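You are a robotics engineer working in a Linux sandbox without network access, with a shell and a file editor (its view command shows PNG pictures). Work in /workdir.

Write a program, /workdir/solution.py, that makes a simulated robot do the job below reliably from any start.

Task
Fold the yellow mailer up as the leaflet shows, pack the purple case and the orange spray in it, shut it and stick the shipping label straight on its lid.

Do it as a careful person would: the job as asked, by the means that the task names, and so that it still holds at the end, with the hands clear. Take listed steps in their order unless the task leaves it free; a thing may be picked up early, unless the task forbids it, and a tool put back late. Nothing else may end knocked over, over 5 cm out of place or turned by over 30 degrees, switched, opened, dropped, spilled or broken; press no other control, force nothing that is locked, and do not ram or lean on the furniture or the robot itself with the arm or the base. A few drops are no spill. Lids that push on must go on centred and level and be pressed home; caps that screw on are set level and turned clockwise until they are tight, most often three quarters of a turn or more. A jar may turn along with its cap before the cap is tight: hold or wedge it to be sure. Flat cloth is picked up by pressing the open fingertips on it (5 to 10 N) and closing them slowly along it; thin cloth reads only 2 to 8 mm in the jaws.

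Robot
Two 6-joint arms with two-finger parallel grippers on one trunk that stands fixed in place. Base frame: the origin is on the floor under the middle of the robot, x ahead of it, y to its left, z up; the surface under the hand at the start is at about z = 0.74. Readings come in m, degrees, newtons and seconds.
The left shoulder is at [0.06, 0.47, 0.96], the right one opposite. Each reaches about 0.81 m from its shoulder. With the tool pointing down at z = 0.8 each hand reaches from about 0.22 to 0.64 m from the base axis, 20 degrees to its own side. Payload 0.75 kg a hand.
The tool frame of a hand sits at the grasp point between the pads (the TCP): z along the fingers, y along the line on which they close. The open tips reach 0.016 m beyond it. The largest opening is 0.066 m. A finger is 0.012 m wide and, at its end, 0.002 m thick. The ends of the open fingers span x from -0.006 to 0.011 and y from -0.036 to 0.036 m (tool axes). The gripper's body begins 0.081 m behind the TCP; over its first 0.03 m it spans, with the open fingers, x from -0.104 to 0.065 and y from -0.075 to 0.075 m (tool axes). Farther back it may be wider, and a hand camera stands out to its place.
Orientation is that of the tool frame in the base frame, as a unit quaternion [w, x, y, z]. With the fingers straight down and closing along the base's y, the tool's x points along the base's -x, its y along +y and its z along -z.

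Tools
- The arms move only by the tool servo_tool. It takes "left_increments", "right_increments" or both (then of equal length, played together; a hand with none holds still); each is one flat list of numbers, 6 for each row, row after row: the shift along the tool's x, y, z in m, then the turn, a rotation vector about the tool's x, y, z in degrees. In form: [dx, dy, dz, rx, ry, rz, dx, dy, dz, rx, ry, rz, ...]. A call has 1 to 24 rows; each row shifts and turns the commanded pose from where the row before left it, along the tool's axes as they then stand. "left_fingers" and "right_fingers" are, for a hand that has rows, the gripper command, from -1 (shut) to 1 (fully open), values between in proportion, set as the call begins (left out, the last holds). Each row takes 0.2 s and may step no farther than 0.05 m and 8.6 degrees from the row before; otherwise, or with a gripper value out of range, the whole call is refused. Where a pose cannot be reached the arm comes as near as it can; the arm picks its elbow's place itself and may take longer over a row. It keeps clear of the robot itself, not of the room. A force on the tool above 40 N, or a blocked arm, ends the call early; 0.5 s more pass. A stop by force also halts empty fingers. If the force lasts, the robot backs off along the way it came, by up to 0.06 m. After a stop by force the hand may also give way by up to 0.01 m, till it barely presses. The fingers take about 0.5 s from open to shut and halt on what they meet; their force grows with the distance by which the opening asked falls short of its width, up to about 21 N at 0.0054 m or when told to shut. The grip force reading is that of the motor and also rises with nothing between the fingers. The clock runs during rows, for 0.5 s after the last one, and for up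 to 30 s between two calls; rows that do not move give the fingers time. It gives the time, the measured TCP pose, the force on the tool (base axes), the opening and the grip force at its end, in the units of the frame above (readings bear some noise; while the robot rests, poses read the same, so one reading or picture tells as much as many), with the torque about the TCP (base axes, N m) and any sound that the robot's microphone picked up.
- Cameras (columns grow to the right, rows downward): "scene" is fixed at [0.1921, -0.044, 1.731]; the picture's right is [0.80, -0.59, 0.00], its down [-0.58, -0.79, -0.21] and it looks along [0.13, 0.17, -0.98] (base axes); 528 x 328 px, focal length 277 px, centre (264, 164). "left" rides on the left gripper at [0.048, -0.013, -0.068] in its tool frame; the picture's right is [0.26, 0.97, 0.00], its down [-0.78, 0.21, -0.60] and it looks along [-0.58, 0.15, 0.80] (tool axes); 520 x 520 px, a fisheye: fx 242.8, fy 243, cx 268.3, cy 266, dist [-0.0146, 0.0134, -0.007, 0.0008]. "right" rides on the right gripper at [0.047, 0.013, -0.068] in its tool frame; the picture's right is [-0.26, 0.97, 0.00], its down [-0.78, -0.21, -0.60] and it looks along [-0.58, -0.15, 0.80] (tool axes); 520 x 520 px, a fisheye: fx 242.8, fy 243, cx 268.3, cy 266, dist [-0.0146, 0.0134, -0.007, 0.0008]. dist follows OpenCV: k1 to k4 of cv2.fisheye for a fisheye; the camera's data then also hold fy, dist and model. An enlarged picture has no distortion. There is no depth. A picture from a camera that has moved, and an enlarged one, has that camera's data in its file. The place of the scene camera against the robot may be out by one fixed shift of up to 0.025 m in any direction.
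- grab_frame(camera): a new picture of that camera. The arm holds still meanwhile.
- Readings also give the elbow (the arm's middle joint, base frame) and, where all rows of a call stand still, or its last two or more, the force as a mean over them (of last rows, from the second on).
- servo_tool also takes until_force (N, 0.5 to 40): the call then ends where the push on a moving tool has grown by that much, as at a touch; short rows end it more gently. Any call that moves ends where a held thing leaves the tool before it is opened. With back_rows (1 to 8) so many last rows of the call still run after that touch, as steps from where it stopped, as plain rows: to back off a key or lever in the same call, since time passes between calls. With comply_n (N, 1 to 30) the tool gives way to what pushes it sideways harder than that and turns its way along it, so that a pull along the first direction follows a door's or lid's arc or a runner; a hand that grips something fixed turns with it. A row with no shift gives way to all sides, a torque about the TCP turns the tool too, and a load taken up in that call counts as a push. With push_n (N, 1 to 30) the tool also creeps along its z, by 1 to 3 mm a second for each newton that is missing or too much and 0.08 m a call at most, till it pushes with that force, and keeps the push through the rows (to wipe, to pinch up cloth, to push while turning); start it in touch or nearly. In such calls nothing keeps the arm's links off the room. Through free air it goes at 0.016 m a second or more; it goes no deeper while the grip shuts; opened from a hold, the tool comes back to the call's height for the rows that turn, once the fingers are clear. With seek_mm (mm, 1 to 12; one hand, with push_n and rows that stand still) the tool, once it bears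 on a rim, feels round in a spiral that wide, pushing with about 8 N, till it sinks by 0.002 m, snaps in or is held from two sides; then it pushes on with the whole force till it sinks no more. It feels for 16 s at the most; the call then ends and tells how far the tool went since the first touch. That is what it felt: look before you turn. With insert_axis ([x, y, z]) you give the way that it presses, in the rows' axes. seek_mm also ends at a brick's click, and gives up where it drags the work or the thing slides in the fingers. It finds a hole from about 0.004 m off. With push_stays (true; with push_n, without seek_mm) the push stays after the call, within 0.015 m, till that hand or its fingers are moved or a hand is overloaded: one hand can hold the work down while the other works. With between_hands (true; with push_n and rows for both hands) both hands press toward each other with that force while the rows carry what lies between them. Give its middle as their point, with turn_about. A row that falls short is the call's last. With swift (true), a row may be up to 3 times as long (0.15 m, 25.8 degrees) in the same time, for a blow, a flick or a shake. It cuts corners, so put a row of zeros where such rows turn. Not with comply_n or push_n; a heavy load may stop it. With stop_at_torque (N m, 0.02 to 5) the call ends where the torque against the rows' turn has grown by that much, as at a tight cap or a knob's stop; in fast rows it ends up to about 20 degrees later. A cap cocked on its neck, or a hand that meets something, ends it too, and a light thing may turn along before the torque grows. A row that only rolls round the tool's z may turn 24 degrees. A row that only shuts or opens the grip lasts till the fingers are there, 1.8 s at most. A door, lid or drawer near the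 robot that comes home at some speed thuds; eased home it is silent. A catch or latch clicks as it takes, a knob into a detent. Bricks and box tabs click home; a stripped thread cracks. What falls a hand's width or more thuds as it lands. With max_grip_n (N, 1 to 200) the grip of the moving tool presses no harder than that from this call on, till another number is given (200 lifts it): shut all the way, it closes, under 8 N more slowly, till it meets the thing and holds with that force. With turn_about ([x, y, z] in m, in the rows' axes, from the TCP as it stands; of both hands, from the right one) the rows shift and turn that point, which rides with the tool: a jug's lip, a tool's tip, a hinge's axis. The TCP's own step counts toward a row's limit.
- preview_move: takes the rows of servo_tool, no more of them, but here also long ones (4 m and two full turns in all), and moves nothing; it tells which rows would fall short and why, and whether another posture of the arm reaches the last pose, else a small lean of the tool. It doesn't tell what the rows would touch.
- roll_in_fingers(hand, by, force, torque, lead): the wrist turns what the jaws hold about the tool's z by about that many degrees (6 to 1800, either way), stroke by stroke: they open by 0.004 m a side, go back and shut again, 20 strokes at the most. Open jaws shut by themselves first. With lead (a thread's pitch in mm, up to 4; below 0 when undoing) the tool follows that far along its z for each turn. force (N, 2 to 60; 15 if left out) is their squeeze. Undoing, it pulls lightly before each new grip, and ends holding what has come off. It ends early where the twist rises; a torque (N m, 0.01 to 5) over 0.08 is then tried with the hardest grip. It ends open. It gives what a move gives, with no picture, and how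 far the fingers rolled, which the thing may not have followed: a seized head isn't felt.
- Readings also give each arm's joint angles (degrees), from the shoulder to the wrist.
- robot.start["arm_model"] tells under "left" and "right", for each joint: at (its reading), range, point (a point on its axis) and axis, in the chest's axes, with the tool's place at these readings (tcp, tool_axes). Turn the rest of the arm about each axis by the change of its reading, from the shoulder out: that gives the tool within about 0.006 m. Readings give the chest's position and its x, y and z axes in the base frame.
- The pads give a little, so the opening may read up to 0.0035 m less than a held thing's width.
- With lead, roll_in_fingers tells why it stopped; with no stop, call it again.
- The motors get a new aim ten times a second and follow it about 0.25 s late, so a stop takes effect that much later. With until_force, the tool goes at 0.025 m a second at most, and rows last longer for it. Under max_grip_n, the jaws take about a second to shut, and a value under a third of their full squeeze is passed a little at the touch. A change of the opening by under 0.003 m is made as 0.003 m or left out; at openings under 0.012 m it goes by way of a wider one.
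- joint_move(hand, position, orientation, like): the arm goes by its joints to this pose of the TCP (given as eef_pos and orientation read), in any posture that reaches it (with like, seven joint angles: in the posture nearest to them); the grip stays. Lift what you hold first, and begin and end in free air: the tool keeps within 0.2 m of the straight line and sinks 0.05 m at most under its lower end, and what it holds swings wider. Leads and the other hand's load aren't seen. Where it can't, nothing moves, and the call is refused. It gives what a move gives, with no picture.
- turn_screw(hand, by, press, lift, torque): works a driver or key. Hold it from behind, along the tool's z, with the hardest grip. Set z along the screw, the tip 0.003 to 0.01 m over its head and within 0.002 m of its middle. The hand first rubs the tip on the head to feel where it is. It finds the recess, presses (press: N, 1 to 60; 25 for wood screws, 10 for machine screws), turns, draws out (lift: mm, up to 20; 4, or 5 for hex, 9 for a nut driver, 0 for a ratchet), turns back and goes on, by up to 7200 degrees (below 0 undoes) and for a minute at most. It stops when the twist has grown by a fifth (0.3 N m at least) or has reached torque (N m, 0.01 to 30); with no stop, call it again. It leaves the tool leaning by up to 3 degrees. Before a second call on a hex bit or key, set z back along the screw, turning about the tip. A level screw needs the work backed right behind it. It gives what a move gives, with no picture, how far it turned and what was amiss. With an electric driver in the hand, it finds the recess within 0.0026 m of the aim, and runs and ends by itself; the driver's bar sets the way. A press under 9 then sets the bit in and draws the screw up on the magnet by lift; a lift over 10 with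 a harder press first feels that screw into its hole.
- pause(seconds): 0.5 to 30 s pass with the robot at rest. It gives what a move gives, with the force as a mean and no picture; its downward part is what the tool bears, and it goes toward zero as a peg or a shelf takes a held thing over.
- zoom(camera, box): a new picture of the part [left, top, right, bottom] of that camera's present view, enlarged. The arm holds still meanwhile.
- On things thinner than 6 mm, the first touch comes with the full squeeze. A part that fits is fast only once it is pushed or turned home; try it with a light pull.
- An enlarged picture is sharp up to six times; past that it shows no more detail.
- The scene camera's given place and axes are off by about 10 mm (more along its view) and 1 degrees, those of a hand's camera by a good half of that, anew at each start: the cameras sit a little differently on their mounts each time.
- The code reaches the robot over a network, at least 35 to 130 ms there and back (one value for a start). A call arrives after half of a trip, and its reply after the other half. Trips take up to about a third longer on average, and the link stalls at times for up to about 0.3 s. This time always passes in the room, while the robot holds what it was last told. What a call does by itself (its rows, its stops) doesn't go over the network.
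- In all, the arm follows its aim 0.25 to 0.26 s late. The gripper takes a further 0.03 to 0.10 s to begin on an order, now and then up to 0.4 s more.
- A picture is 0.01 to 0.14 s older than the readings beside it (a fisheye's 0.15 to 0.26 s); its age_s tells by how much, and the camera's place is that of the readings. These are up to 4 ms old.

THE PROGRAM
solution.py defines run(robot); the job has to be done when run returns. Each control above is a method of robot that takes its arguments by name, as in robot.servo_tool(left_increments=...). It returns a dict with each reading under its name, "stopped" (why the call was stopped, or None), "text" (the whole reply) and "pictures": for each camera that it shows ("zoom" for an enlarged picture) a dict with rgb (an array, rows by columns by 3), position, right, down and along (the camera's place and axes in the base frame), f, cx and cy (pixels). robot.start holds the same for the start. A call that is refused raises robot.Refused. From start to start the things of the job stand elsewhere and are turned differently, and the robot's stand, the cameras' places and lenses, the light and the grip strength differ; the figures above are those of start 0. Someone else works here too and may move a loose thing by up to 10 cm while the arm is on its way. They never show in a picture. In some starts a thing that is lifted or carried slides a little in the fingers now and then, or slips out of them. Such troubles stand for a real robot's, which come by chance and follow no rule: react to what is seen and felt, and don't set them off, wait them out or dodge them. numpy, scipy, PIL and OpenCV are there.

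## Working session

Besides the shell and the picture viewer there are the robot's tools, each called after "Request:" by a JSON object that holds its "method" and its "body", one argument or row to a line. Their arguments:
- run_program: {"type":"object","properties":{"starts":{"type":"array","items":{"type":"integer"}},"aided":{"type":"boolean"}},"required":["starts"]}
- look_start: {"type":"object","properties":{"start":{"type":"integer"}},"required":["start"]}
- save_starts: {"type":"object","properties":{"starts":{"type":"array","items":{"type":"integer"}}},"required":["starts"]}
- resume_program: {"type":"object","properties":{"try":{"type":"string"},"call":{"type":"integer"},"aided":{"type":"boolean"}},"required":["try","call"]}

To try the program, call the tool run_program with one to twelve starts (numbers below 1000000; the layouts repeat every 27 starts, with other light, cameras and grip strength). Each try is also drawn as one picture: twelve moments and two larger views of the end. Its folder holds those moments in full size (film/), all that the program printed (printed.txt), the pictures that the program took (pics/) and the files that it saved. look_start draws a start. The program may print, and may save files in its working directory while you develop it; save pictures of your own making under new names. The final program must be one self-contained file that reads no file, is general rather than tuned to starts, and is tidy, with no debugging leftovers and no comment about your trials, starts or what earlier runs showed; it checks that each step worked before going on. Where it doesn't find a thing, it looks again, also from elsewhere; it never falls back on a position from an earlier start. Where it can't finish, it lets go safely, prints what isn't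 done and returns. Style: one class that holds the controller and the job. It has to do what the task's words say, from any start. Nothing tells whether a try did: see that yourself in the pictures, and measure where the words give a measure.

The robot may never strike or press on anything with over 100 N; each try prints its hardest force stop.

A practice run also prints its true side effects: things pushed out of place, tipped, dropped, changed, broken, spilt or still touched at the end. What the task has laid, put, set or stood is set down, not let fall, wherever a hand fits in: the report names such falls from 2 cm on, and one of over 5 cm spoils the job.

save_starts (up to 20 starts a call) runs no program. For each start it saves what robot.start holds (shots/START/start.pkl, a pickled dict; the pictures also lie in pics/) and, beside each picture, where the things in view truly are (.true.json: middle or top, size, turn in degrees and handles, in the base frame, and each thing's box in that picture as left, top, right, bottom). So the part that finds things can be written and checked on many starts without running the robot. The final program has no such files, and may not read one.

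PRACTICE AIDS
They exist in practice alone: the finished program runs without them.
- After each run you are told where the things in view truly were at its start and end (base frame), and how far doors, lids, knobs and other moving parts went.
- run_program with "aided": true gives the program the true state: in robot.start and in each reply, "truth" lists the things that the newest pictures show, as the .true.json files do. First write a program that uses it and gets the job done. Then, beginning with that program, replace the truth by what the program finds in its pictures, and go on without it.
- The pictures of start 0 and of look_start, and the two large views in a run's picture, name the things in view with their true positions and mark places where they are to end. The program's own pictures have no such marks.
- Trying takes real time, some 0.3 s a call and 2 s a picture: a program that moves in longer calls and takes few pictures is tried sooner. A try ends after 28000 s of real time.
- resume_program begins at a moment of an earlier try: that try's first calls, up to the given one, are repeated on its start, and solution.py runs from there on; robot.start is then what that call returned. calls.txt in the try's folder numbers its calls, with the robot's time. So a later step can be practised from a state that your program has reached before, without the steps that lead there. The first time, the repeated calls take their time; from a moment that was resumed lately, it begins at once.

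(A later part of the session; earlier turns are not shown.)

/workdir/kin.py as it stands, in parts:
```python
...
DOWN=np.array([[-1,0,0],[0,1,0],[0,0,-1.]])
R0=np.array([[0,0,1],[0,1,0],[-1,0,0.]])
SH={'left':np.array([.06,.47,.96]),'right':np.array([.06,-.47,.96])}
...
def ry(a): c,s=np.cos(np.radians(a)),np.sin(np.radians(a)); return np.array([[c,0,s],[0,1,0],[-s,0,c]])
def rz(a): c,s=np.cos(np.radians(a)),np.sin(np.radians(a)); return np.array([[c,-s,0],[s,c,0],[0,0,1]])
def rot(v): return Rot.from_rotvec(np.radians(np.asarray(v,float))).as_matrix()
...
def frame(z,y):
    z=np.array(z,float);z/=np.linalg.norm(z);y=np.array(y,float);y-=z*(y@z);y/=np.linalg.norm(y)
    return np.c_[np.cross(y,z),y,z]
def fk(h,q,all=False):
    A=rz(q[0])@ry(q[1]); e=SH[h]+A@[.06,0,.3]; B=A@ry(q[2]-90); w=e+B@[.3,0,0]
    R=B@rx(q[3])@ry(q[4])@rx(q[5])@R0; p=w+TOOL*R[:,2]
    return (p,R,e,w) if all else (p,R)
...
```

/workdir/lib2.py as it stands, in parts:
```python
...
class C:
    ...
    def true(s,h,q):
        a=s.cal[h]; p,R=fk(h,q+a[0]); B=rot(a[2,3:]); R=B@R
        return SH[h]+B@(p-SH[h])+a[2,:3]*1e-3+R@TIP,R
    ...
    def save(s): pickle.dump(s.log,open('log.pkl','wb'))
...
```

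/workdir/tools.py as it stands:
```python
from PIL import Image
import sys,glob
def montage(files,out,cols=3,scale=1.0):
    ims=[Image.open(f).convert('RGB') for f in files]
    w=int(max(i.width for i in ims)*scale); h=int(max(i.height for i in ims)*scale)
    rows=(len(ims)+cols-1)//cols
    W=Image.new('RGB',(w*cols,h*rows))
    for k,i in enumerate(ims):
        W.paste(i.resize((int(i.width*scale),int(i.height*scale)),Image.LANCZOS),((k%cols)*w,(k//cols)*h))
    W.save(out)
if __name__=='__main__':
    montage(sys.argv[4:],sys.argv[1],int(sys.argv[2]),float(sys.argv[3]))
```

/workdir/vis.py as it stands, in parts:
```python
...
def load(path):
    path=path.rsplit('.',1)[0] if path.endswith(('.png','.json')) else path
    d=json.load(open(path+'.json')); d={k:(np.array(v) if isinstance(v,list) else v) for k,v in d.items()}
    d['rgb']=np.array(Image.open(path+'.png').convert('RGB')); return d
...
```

View /workdir/runs/012_start0/film.png

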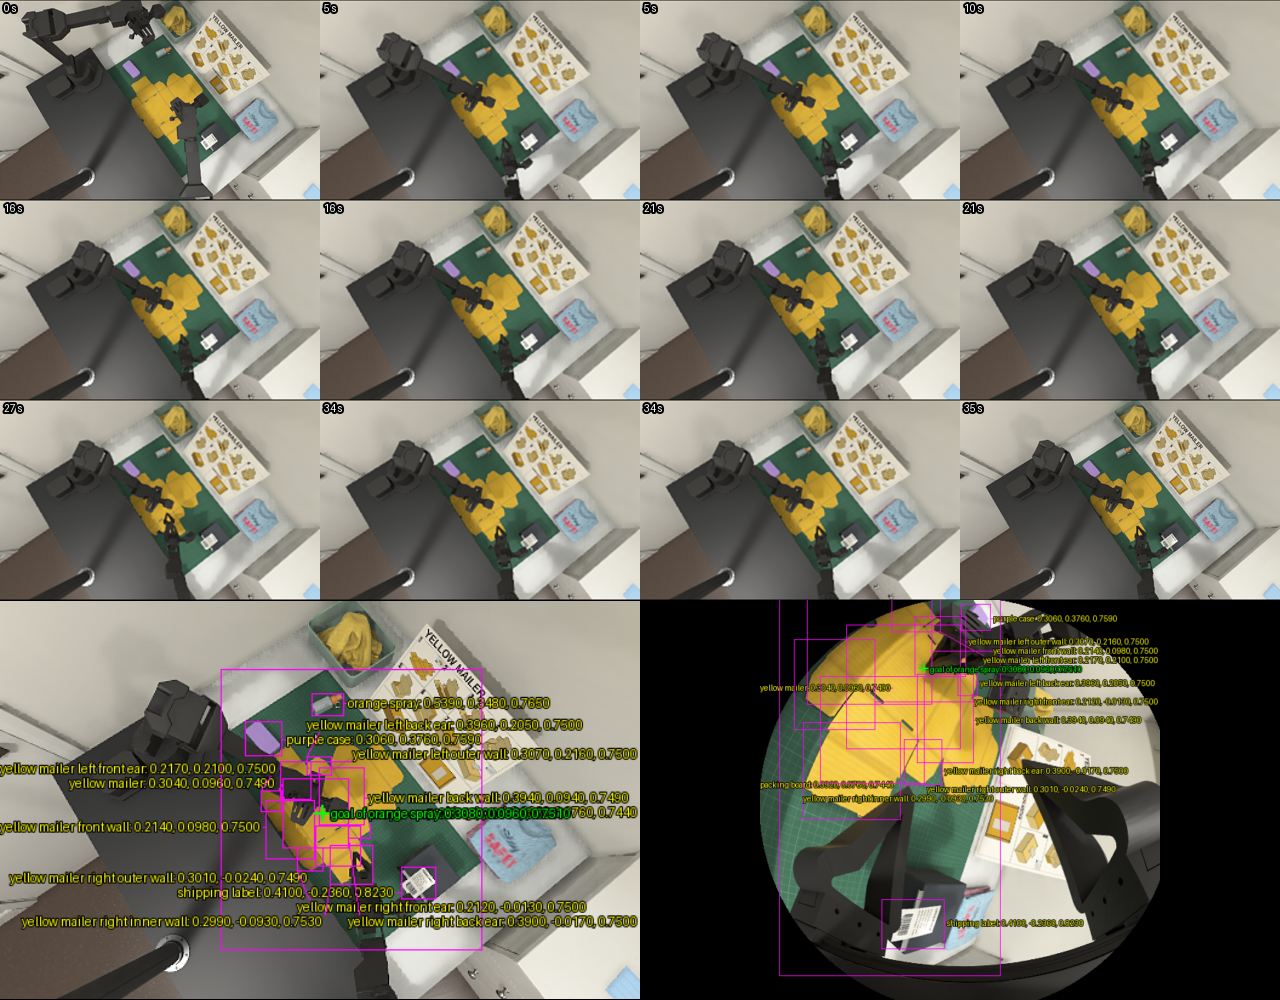

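```bash
cd /workdir; python3 -c "
import json
for t in json.load(open('shots/0/pics/000_scene.true.json'))['things']: print(t)
" | cut -c1-700; ls -la pics runs/003_start0/pics
```

```text
{'name': 'yellow mailer', 'centre': [0.3, 0.076, 0.749], 'size': [0.176, 0.118, 0.003], 'yaw': -90.0, 'tilt': 0, 'foot_top_z': [0.748, 0.751], 'box': [235, 151, 289, 208]}
{'name': 'purple case', 'centre': [0.306, 0.376, 0.759], 'size': [0.056, 0.112, 0.022], 'yaw': -174.0, 'tilt': 0, 'foot_top_z': [0.748, 0.77], 'box': [202, 99, 232, 129]}
{'name': 'yellow mailer inside', 'top': [0.304, 0.076, 0.751], 'size': [0.132, 0.091], 'yaw': -90.0}
{'name': 'orange spray', 'centre': [0.539, 0.348, 0.765], 'size': [0.049, 0.102, 0.034], 'yaw': -96.0, 'tilt': 0, 'foot_top_z': [0.748, 0.782], 'box': [257, 76, 283, 94]}
{'name': 'shipping label', 'centre': [0.41, -0.236, 0.823], 'size': [0.05, 0.08, 0.0], 'yaw': -90.0, 'tilt': 0, 'foot_top_z': [0.822, 0.824], 'box': [331, 219, 359, 247]}
{'name': 'yellow mailer right back ear', 'centre': [0.389, -0.035, 0.749], 'handles': [[0.385, -0.056, 0.749]], 'moves': 'turns', 'axis': [-1.0, 0.0, 0.0], 'pivot': [0.391, -0.009, 0.749], 'now': 0.0, 'shut_open': [90.0, 0.0]}
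{'name': 'yellow mailer right outer wall', 'centre': [0.3, -0.044, 0.749], 'moves': 'turns', 'axis': [-1.0, 0.0, 0.0], 'pivot': [0.3, -0.012, 0.749], 'now': 0.0, 'shut_open': [90.0, 0.0], 'box': [263, 189, 299, 223]}
{'name': 'yellow mailer right wall top', 'centre': [0.3, -0.079, 0.749], 'moves': 'turns', 'axis': [-1.0, 0.0, 0.0], 'pivot': [0.3, -0.075, 0.749], 'now': -0.0, 'shut_open': [90.0, 0.0], 'box': [274, 210, 291, 224]}
{'name': 'yellow mailer right inner wall', 'centre': [0.3, -0.113, 0.749], 'handles': [[0.3, -0.136, 0.749]], 'moves': 'turns', 'axis': [-1.0, 0.0, 0.0], 'pivot': [0.3, -0.082, 0.749], 'now': -0.0, 'shut_open': [90.0, 0.0], 'box': [276, 212, 297, 238]}
{'name': 'yellow mailer back wall', 'centre': [0.391, 0.076, 0.749], 'moves': 'turns', 'axis': [0.0, -1.0, 0.0], 'pivot': [0.359, 0.076, 0.749], 'now': -0.0, 'shut_open': [90.0, 0.0], 'box': [262, 142, 290, 188]}
{'name': 'packing board', 'centre': [0.392, 0.076, 0.744], 'size': [0.78, 0.45, 0.008], 'yaw': -90.0, 'tilt': 0, 'foot_top_z': [0.74, 0.748], 'box': [176, 56, 397, 293]}
{'name': 'yellow mailer right lid wing', 'centre': [0.48, -0.024, 0.749], 'handles': [[0.492, -0.047, 0.749]], 'moves': 'turns', 'axis': [-1.0, 0.0, 0.0], 'pivot': [0.478, -0.001, 0.749], 'now': 0.0, 'shut_open': [90.0, 0.0]}
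{'name': 'yellow mailer right front ear', 'centre': [0.211, -0.035, 0.749], 'handles': [[0.215, -0.056, 0.749]], 'moves': 'turns', 'axis': [-1.0, 0.0, 0.0], 'pivot': [0.209, -0.009, 0.749], 'now': -0.0, 'shut_open': [90.0, 0.0], 'box': [248, 208, 270, 227]}
{'name': 'yellow mailer lid', 'centre': [0.479, 0.076, 0.749], 'moves': 'turns', 'axis': [0.0, -1.0, 0.0], 'pivot': [0.422, 0.076, 0.749], 'now': 0.0, 'shut_open': [90.0, 0.0], 'box': [277, 126, 325, 169]}
{'name': 'yellow mailer front wall', 'centre': [0.21, 0.076, 0.749], 'moves': 'turns', 'axis': [0.0, 1.0, 0.0], 'pivot': [0.241, 0.076, 0.749], 'now': 0.0, 'shut_open': [90.0, 0.0], 'box': [221, 170, 262, 217]}
{'name': 'label feeder', 'centre': [0.453, -0.236, 0.785], 'size': [0.12, 0.118, 0.075], 'yaw': -90.0, 'tilt': 0, 'foot_top_z': [0.748, 0.823], 'box': [327, 200, 380, 249]}
pics:
total 8
drwxr-xr-x 2 agent agent 4096 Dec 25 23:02 .
drwxr-xr-x 7 agent agent 4096 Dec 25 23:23 ..

runs/003_start0/pics:
total 1524
drwxr-xr-x 2 agent agent   4096 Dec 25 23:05 .
drwxr-xr-x 4 agent agent   4096 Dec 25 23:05 ..
-rw-r--r-- 1 agent agent    274 Jan  1  1970 000_left.json
-rw-r--r-- 1 agent agent 351573 Jan  1  1970 000_left.png
-rw-r--r-- 1 agent agent    276 Jan  1  1970 000_right.json
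-rw-r--r-- 1 agent agent 312535 Jan  1  1970 000_right.png
-rw-r--r-- 1 agent agent    195 Jan  1  1970 000_scene.json
-rw-r--r-- 1 agent agent 283348 Jan  1  1970 000_scene.png
-rw-r--r-- 1 agent agent    194 Jan  1  1970 001_zoom.json
-rw-r--r-- 1 agent agent 288197 Jan  1  1970 001_zoom.png
-rw-r--r-- 1 agent agent    198 Jan  1  1970 002_zoom.json
-rw-r--r-- 1 agent agent 283000 Jan  1  1970 002_zoom.png
```

```bash
cd /workdir; python3 -c "
from PIL import Image
a=Image.open('runs/003_start0/pics/001_zoom.png');b=Image.open('runs/003_start0/pics/002_zoom.png');print(a.size,b.size)
"; python3 tools.py tmp/a.png 2 1.5 runs/003_start0/pics/001_zoom.png runs/003_start0/pics/002_zoom.png; ls runs/*/pics | head -120 | tr '\n' ' '
```

```text
(528, 328) (520, 520)
runs/003_start0/pics: 000_left.json 000_left.png 000_right.json 000_right.png 000_scene.json 000_scene.png 001_zoom.json 001_zoom.png 002_zoom.json 002_zoom.png  runs/004_start1/pics: 000_left.json 000_left.png 000_right.json 000_right.png 000_scene.json 000_scene.png 002_zoom.json 002_zoom.png 003_zoom.json 003_zoom.png 004_zoom.json 004_zoom.png 005_zoom.json 005_zoom.png 006_zoom.json 006_zoom.png 007_zoom.json 007_zoom.png 008_zoom.json 008_zoom.png 009_zoom.json 009_zoom.png 010_zoom.json 010_zoom.png  runs/005_start24/pics: 000_left.json 000_left.png 000_right.json 000_right.png 000_scene.json 000_scene.png 001_zoom.json 001_zoom.png 002_zoom.json 002_zoom.png 003_zoom.json 003_zoom.png 004_zoom.json 004_zoom.png 005_zoom.json 005_zoom.png 006_zoom.json 006_zoom.png 007_zoom.json 007_zoom.png 008_zoom.json 008_zoom.png 009_zoom.json 009_zoom.png  runs/006_start0/pics: 000_left.json 000_left.png 000_right.json 000_right.png 000_scene.json 000_scene.png 008_zoom.json 008_zoom.png 009_zoom.json 009_zoom.png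 010_zoom.json 010_zoom.png 011_zoom.json 011_zoom.png 012_zoom.json 012_zoom.png 013_zoom.json 013_zoom.png 015_right.json 015_right.png 018_right.json 018_right.png 020_right.json 020_right.png 034_right.json 034_right.png  runs/007_start0/pics: 000_left.json 000_left.png 000_right.json 000_right.png 000_scene.json 000_scene.png 004_right.json 004_right.png 006_right.json 006_right.png 009_right.json 009_right.png 011_right.json 011_right.png 013_right.json 013_right.png 016_right.json 016_right.png 018_right.json 018_right.png 021_right.json 021_right.png 023_right.json 023_right.png 025_right.json 025_right.png 028_right.json 
```

View /workdir/tmp/a.png

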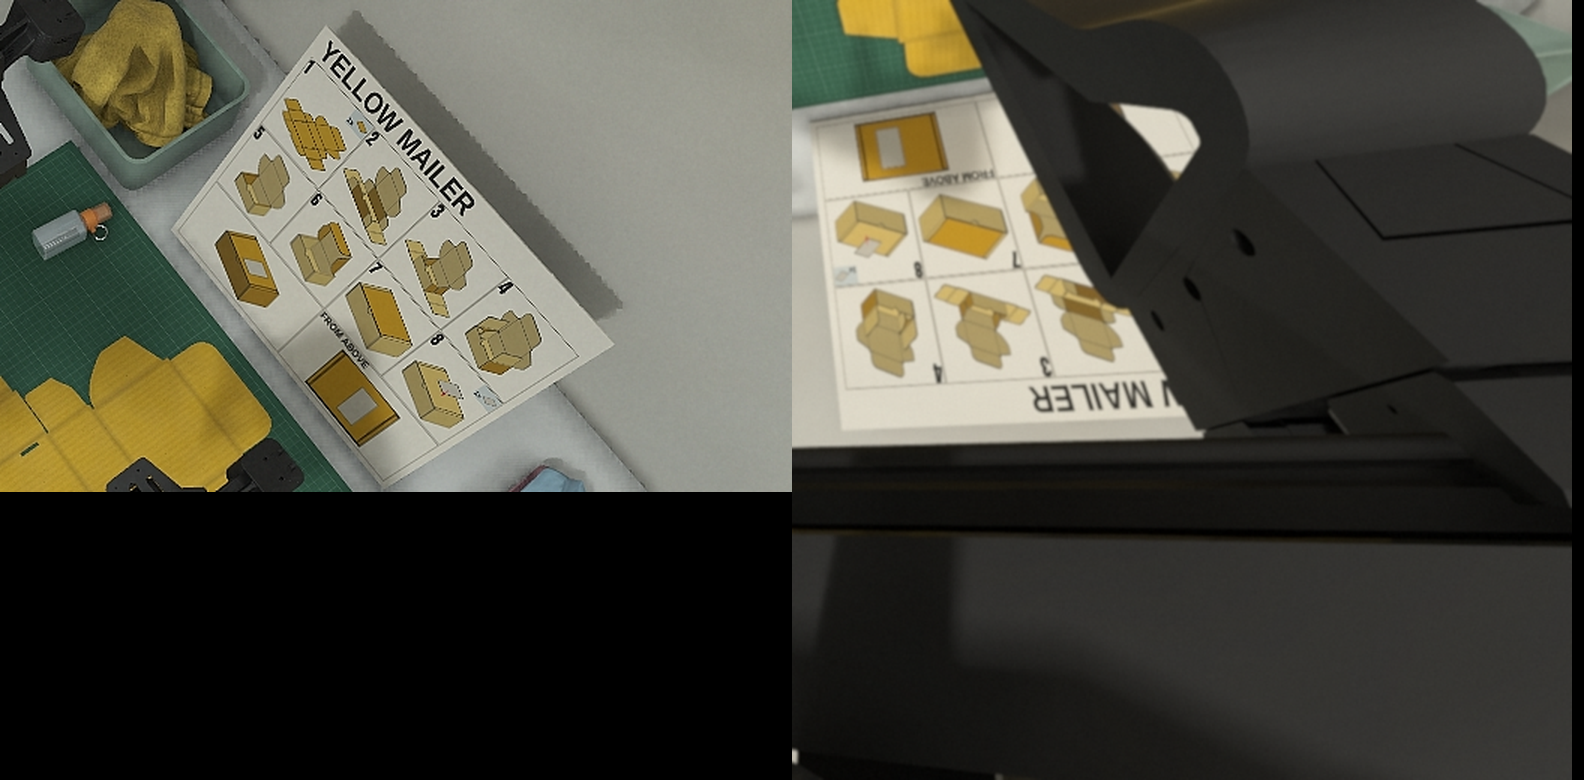

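```bash
cd /workdir; python3 -c "
import pickle,json,glob
L=pickle.load(open('runs/012_start0/log.pkl','rb'))
for l in L[13:24]:
    T={t['name']:t for t in l['r'].get('truth',[])}
    print(l['n'],'pic' in l,len(T),T.get('yellow mailer',{}).get('centre'),T.get('yellow mailer right wall top',{}).get('now'))
print(L[5]['r'].keys()); print(L[5]['r']['text'][:900])
for i in range(27):
    T={}
    for f in glob.glob(f'shots/{i}/pics/*.true.json'): T.update({t['name']:t for t in json.load(open(f))['things']})
    m=T['yellow mailer']['centre'] if 'yellow mailer' in T else [T['packing board']['centre'][0]-.092,T['packing board']['centre'][1]]
    print(i,[round(v,3) for v in m[:2]],[(k[:6],round(T[k]['centre'][0]-m[0],3),round(T[k]['centre'][1]-m[1],3),T[k]['yaw']) for k in('purple case','orange spray','shipping label') if k in T])
"
```

```text
14 False 16 [0.302, 0.082, 0.749] 0.0
15 True 16 [0.302, 0.083, 0.749] 0.0
16 False 16 [0.304, 0.097, 0.749] 0.0
17 True 16 [0.304, 0.097, 0.749] 0.0
18 False 16 [0.304, 0.097, 0.749] 9.8
19 True 16 [0.304, 0.097, 0.749] 10.1
20 False 16 [0.304, 0.097, 0.749] 22.2
21 True 16 [0.304, 0.097, 0.749] 22.2
22 False 16 [0.304, 0.097, 0.749] 4.6
23 True 16 [0.304, 0.097, 0.749] 4.6
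24 False 16 [0.304, 0.097, 0.749] 4.6
dict_keys(['stopped', 'text', 'clock', 'left_eef_pos', 'left_orientation', 'left_ft_force', 'left_wrist_torque', 'left_opening', 'left_grip_force', 'left_joint angles', 'left_elbow', 'right_eef_pos', 'right_orientation', 'right_ft_force', 'right_wrist_torque', 'right_opening', 'right_grip_force', 'right_joint angles', 'right_elbow', "left joints allow a turn about the tool's z of", "right joints allow a turn about the tool's z of", 'chest position', 'chest axes', 'truth'])
clock: 10.4
left_eef_pos: [0.3014, 0.1185, 0.7692]
left_orientation: [0.036, 0.475, 0.878, -0.032]
left_ft_force: [-1.0, 1.6, 3.2]
left_wrist_torque: [-0.1, -0.03, 0.01]
left_opening: 0.0
left_grip_force: 15.3
left_joint angles: [54.9, 30.6, 0.0, 106.6, 2.2, 37.5, -3.7]
left_elbow: [0.1769, 0.3032, 1.1879]
right_eef_pos: [0.3, -0.1673, 0.7847]
right_orientation: [0.119, 0.247, 0.845, 0.458]
right_ft_force: [-3.8, -3.6, 8.0]
right_wrist_torque: [-0.33, 0.2, 0.01]
right_opening: 0.066
right_grip_force: 0.1
right_joint angles: [45.9, 28.9, 0.0, 146.3, -14.2, -51.8, 93.2]
right_elbow: [0.197, -0.3292, 1.1941]
left joints allow a turn about the tool's z of: [170.0, -180.0]
right joints allow a turn about the tool's z of: [80.0, -170.0]
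chest position: [0.0, -0.0, 0.96]
chest axes: [[1.0, 0.0, 0.0], [0.0, 1.0, 0.0], [0.0, 0.0, 1.0]]
0 [0.3, 0.076] [('purple', 0.006, 0.3, -174.0), ('orange', 0.239, 0.272, -96.0), ('shippi', 0.11, -0.312, -90.0)]
1 [0.3, 0.076] [('purple', 0.045, 0.293, 180.0), ('orange', 0.231, 0.345, 62.0), ('shippi', 0.11, -0.312, -90.0)]
2 [0.3, 0.076] [('purple', 0.007, 0.296, -17.0), ('orange', 0.241, 0.375, -10.0), ('shippi', 0.11, -0.312, -90.0)]
3 [0.3, 0.126] [('purple', 0.112, 0.34, -26.0), ('orange', 0.246, 0.384, -14.0), ('shippi', 0.11, -0.312, -90.0)]
4 [0.3, 0.076] [('purple', 0.111, 0.311, 146.0), ('orange', 0.227, 0.314, -176.0), ('shippi', 0.11, -0.312, -90.0)]
5 [0.3, 0.126] [('purple', 0.114, 0.379, 116.0), ('orange', 0.239, 0.272, -96.0), ('shippi', 0.11, -0.312, -90.0)]
6 [0.3, 0.126] [('purple', 0.186, 0.376, 137.0), ('orange', 0.239, 0.273, -96.0), ('shippi', 0.11, -0.312, -90.0)]
7 [0.3, 0.076] [('purple', 0.06, 0.293, 19.0), ('orange', 0.239, 0.272, -96.0), ('shippi', 0.11, -0.312, -90.0)]
8 [0.3, 0.176] [('purple', 0.031, 0.329, 106.0), ('orange', 0.237, 0.295, 31.0), ('shippi', 0.11, -0.312, -90.0)]
9 [0.3, 0.076] [('purple', 0.051, 0.294, 83.0), ('orange', 0.239, 0.272, -96.0), ('shippi', 0.11, -0.312, -90.0)]
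10 [0.35, 0.126] [('purple', 0.066, 0.303, 64.0), ('orange', 0.222, 0.359, 80.0), ('shippi', 0.11, -0.312, -90.0)]
11 [0.3, 0.126] [('purple', 0.016, 0.269, -76.0), ('orange', 0.239, 0.272, -96.0), ('shippi', 0.11, -0.312, -90.0)]
12 [0.3, 0.076] [('purple', 0.026, 0.317, 115.0), ('orange', 0.239, 0.273, -96.0), ('shippi', 0.11, -0.312, -90.0)]
13 [0.25, 0.076] [('purple', 0.195, 0.38, -8.0), ('orange', 0.239, 0.272, -96.0), ('shippi', 0.11, -0.312, -90.0)]
14 [0.3, 0.076] [('purple', 0.074, 0.332, 171.0), ('orange', 0.239, 0.273, -96.0), ('shippi', 0.11, -0.312, -90.0)]
15 [0.3, 0.076] [('purple', 0.095, 0.357, -93.0), ('orange', 0.239, 0.373, 26.0), ('shippi', 0.11, -0.312, -90.0)]
16 [0.3, 0.076] [('purple', 0.108, 0.362, -70.0), ('orange', 0.237, 0.297, 25.0), ('shippi', 0.11, -0.312, -90.0)]
17 [0.3, 0.126] [('purple', 0.086, 0.321, -78.0), ('orange', 0.239, 0.273, -96.0), ('shippi', 0.11, -0.312, -90.0)]
18 [0.3, 0.076] [('purple', 0.167, 0.373, 133.0), ('orange', 0.239, 0.272, -96.0), ('shippi', 0.11, -0.312, -90.0)]
19 [0.3, 0.076] [('purple', 0.063, 0.296, -87.0), ('orange', 0.239, 0.272, -96.0), ('shippi', 0.11, -0.312, -90.0)]
20 [0.3, 0.076] [('purple', 0.103, 0.374, -135.0), ('orange', 0.239, 0.273, -96.0), ('shippi', 0.11, -0.312, -90.0)]
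21 [0.25, 0.176] [('purple', 0.091, 0.326, -169.0), ('orange', 0.239, 0.273, -96.0), ('shippi', 0.11, -0.312, -90.0)]
22 [0.297, 0.087] [('purple', 0.147, 0.198, 88.0), ('orange', 0.222, 0.349, 104.0), ('shippi', 0.109, -0.313, -90.0)]
23 [0.249, 0.081] [('purple', 0.189, 0.376, 78.0), ('orange', 0.24, 0.272, -96.0), ('shippi', 0.11, -0.313, -90.0)]
24 [0.25, 0.126] [('purple', 0.109, 0.363, 33.0), ('orange', 0.239, 0.272, -96.0), ('shippi', 0.11, -0.312, -90.0)]
25 [0.35, 0.126] [('purple', 0.016, 0.267, -88.0), ('orange', 0.239, 0.272, -96.0), ('shippi', 0.11, -0.312, -90.0)]
26 [0.3, 0.076] [('purple', 0.075, 0.3, -166.0), ('orange', 0.239, 0.272, -96.0), ('shippi', 0.11, -0.312, -90.0)]
```

```bash
cd /workdir; cat > geo.py <<'EOF'
"offline geometry: articulated blank, grippers, room; clearances and drawing (dev only)"
import numpy as np, cv2
from kin import *
def mir(P,sx,sy): return [(x*sx,y*sy) for x,y in P]
def sym(P): return P+[(x,-y) for x,y in P[::-1]]
EAR=[(62.1,85),(119.9,85),(118.1,115.2),(103.8,140),(66,140),(62.1,135.6)]
WING=[(124.8,77),(125.9,85.9),(129.8,94.6),(136.4,103.7),(146.7,113.7),(160.9,124),(173,131.1),(211.3,131.2),(230.6,77)]
# name: parent, pivot, axis, polygon
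PAN={'floor':(None,(0,0),(0,0),sym([(-59,88),(59,88)])),
 'F':('floor',(-59,0),(0,1),sym([(-111.4,.1),(-112.8,5.2),(-116.7,9.2),(-122.1,10.8),(-122.2,85.3),(-59,85.3)])),
 'B':('floor',(59,0),(0,-1),sym([(59,85.3),(122,85.3)])),
 'lid':('B',(122,0),(0,-1),sym([(122,77.8),(237,77.8)])),
 'tuck':('lid',(237,0),(0,-1),sym([(237,72.7),(271.9,72.7),(280.3,71),(287.5,66.2),(292.2,59.1),(293.9,50.7)]))}
for n,s in(('L',1),('R',-1)):
    PAN[n+'fe']=('F',(0,85*s),(s,0),mir(EAR,-1,s)); PAN[n+'be']=('B',(0,85*s),(s,0),mir(EAR,1,s)); PAN[n+'w']=('lid',(0,77*s),(s,0),mir(WING,1,s))
    PAN[n+'o']=('floor',(0,88*s),(s,0),mir([(-60.7,88),(60.7,88),(60.7,151),(-60.7,151)],1,s))
    PAN[n+'t']=(n+'o',(0,151*s),(s,0),mir([(-56.4,151),(56.4,151),(56.4,158),(-56.4,158)],1,s))
    PAN[n+'i']=(n+'t',(0,158*s),(s,0),mir([(-56.4,158),(56.4,158),(53.4,219.3),(43.5,219.3),(40.5,222.2),(21.5,222.2),(18.5,219.3),(-18.5,219.3),(-21.5,222.2),(-40.5,222.2),(-43.5,219.3),(-53.4,219.3)],1,s))
NAMES={'front wall':'F','back wall':'B','lid':'lid','tuck flap':'tuck'}
for n,s in(('L','left '),('R','right ')): NAMES.update({s+'front ear':n+'fe',s+'back ear':n+'be',s+'lid wing':n+'w',s+'outer wall':n+'o',s+'wall top':n+'t',s+'inner wall':n+'i'})
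def frames(M,yaw,A):
    "flat coordinates (m, z=0 mid card) -> world"
    T={'floor':(rz(yaw),np.array([M[0],M[1],.7495]))}
    for n,(par,pv,ax,_) in PAN.items():
        if par:
            R,t=T[par]; Q=rot(np.array([*ax,0])*A.get(n,0)); p=np.array([*pv,0])*1e-3; T[n]=(R@Q,t+R@(p-Q@p))
    return T
def polysdf(P,G):
    P=np.array(P,float)*1e-3; a=P[None]; b=np.roll(P,-1,0)[None]; g=G[:,None,:2]; e=b-a
    t=np.clip(((g-a)*e).sum(-1)/(e*e).sum(-1),0,1); d=np.linalg.norm(g-a-e*t[...,None],axis=-1).min(1)
    cr=((a[...,1]>g[...,1])!=(b[...,1]>g[...,1]))&(g[...,0]<a[...,0]+(g[...,1]-a[...,1])*e[...,0]/np.where(e[...,1]==0,1e-9,e[...,1]))
    d=np.where(cr.sum(1)%2,-d,d); z=abs(G[:,2])-.0015
    return np.minimum(np.maximum(d,z),0)+np.hypot(np.maximum(d,0),np.maximum(z,0))
def boxsdf(lo,hi,G):
    d=np.maximum(np.array(lo)-G,G-np.array(hi)); return np.minimum(d.max(1),0)+np.linalg.norm(np.maximum(d,0),axis=1)
SEC=[(0,-2,9,0,2),(-8,-5,10.5,0,4.5),(-50,-20.5,18,4.4,23),(-68,-27,27,6,25),(-90,-27,27,7,26)]
def ring(x0,x1,y0,y1,z,st):
    nx,ny=int((x1-x0)/st)+2,int((y1-y0)/st)+2
    return [(x,y,z) for x in np.linspace(x0,x1,nx) for y in(y0,y1)]+[(x,y,z) for y in np.linspace(y0,y1,ny) for x in(x0,x1)]
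S_=np.array(SEC[::-1],float)
FING=np.array([p for z in[*np.arange(0,-90,-2.)] for p in ring(*[np.interp(z,S_[:,0],S_[:,k]) for k in(1,2,3,4)],z,4 if z>-20 else 9)])*1e-3
def blocks(h): 
    c=-13 if h=='left' else 13
    return {'rail':((-19,-76,-117),(19,76,-88)),'cam':((36,c-14,-112),(65,c+14,-84)),'mount':((-116,-24,-158),(-40,24,-108)),'body':((-40,-38,-150),(38,38,-100)),'wrist':((-33,-33,-250),(33,33,-150))}
def surf(lo,hi,st=8):
    g=np.stack(np.meshgrid(*[np.linspace(a,b,int((b-a)/st)+2) for a,b in zip(lo,hi)],indexing='ij'),-1).reshape(-1,3)
    return g[((g==lo)|(g==hi)).any(1)]*1e-3
BODY={h:{k:surf(*v) for k,v in blocks(h).items()} for h in SH}
def hand(h,p,R,op,q=None):
    P={'f+':FING+[0,op/2,0],'f-':(FING+[0,op/2,0])*[1,-1,1],**BODY[h]}; P={k:p+v@R.T for k,v in P.items()}
    if q is not None:
        _,_,e,w=fk(h,q,True); u=(w-e)/.3; n=frame(u,[0,0,1])
        P['arm']=np.array([e+u*t+.035*(n[:,0]*np.cos(a)+n[:,1]*np.sin(a)) for t in np.linspace(0,.3,20) for a in np.arange(0,6.28,.6)])
    return P
def room(M0):
    x,y=M0[:2]
    return {'platform':((-.3,-.62,.79),(.162,.62,.833)),'board':((x-.133,y-.39,.6),(x+.317,y+.39,.748)),'feeder':((x+.094,y-.372,.7),(x+.212,y-.252,.823)),'label':((x+.07,y-.337,.8225),(x+.15,y-.287,.8235)),'leaflet':((x+.35,y-.2,.7),(x+.5,y+.25,.95))}
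from scipy.spatial import cKDTree
def clear(H,T,Rm,lim=.012):
    "H: hand -> parts; returns {(hand,part,obstacle):distance} for all below lim"
    out={}
    for h,P in H.items():
        for k,G in P.items():
            lo,hi=G.min(0)-lim,G.max(0)+lim
            for n,b in Rm.items():
                if (lo<b[1]).all() and (hi>b[0]).all(): out[h[0],k,n]=boxsdf(*b,G).min()
            for n,(R,t) in T.items():
                L=(G-t)@R; poly=np.array(PAN[n][3])*1e-3; m=(abs(L[:,2])<lim+.002)&(L[:,:2]>poly.min(0)-lim).all(1)&(L[:,:2]<poly.max(0)+lim).all(1)
                if m.any(): out[h[0],k,n]=polysdf(PAN[n][3],L[m]).min()
    if len(H)==2:
        for k,G in H['left'].items():
            for j,Q in H['right'].items():
                if (G.min(0)-.03<Q.max(0)).all() and (G.max(0)+.03>Q.min(0)).all(): out['l',k,'r '+j]=cKDTree(Q).query(G[::2],distance_upper_bound=.03)[0].min()-.012
    return {k:v for k,v in out.items() if v<lim}
def draw(H,T,Rm,c,views=((180,89.9),(0,0),(90,0),(40,30)),size=380,span=.6):
    ims=[]
    for az,el in views:
        W=rz(az)@ry(el); d,r,u=W[:,0],-W[:,1],W[:,2]
        if el>80: r,u=np.array([0,-1,0]),np.array([1,0,0])
        im=np.full((size,size,3),255,np.uint8); px=lambda G:np.round(np.c_[(G-c)@r,-(G-c)@u]*size/span+size/2).astype(np.int32); it=[]
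        for n,(lo,hi) in Rm.items():
            G=np.array([[x,y,z] for x in(lo[0],hi[0]) for y in(lo[1],hi[1]) for z in(max(lo[2],.74),hi[2])]); cv2.polylines(im,[cv2.convexHull(px(G))],True,(90,160,90))
        for n,(R,t) in T.items():
            G=np.c_[np.array(PAN[n][3])*1e-3,np.zeros(len(PAN[n][3]))]@R.T+t; it.append((G.mean(0)@d,px(G),(235,190,50) if R[:,2]@d<0 else (200,140,30)))
        for h,P in H.items():
            for k,G in P.items(): it.append((G.mean(0)@d,cv2.convexHull(px(G)),(120,130,200) if h=='left' else (200,120,120)))
        for _,P,col in sorted(it,key=lambda a:-a[0]):
            o=im.copy(); cv2.fillPoly(o,[P],col); im=cv2.addWeighted(o,.7,im,.3,0); cv2.polylines(im,[P],True,(40,40,40))
        ims.append(im)
    return np.hstack(ims)
EOF
python3 - <<'EOF'
import sys; sys.path.insert(0,'/workdir')
from geo import *
from PIL import Image
M=(.3,.076); A=dict(F=90,B=90,Lfe=90,Rfe=90,Lbe=90,Rbe=90,Lo=90,Lt=90,Li=45,Lw=90,Rw=90,tuck=100)
T=frames(M,0,A); R=rz(60)@ry(50)@R0
H={'right':hand('right',np.array([.3,.05,.752]),R,0),'left':hand('left',np.array([.3,.15,.8]),DOWN,.066)}
import time; t=time.time(); print(clear(H,T,room(M)),time.time()-t)
Image.fromarray(draw(H,T,room(M),np.array([.3,.076,.85]))).save('/workdir/tmp/a.png')
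EOF
```

```text
{('r', 'f+', 'board'): np.float64(-0.001785088487178843), ('r', 'f+', 'floor'): np.float64(-0.0014544049872889362), ('r', 'f+', 'F'): np.float64(-0.001397634149000823), ('r', 'f+', 'Rfe'): np.float64(-0.0013269187340524062), ('r', 'f-', 'board'): np.float64(-0.001785088487178843), ('r', 'f-', 'floor'): np.float64(-0.0014544049872889362), ('r', 'f-', 'Rfe'): np.float64(-0.001400155246994511), ('r', 'f-', 'Rbe'): np.float64(0.00781310564386048), ('r', 'rail', 'F'): np.float64(-0.0005917731478733198), ('r', 'rail', 'Rfe'): np.float64(-0.000291860147134716), ('r', 'rail', 'Rw'): np.float64(0.009406359451514358), ('r', 'cam', 'F'): np.float64(0.0013432156691010055), ('r', 'cam', 'Rfe'): np.float64(0.00014321566910099502), ('r', 'mount', 'tuck'): np.float64(-0.0014228297211672943), ('r', 'mount', 'Rw'): np.float64(0.004962666039781153), ('r', 'body', 'F'): np.float64(0.001506232025046628), ('r', 'body', 'Rfe'): np.float64(0.0040780247366699095), ('r', 'body', 'Rw'): np.float64(-0.0003933008667840515), ('l', 'rail', 'tuck'): np.float64(-0.0007153061682232398), ('l', 'rail', 'Lw'): np.float64(0.001500000000000001), ('l', 'mount', 'lid'): np.float64(0.002299999999999974), ('l', 'mount', 'tuck'): np.float64(0.00033575362217759313), ('l', 'mount', 'Lw'): np.float64(-0.0010714285714285765), ('l', 'body', 'tuck'): np.float64(-0.0014709629817268339), ('l', 'body', 'Lw'): np.float64(0.0014999999999999961), ('l', 'rail', 'r mount'): np.float64(-0.010013976630856996)} 0.025594472885131836
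```

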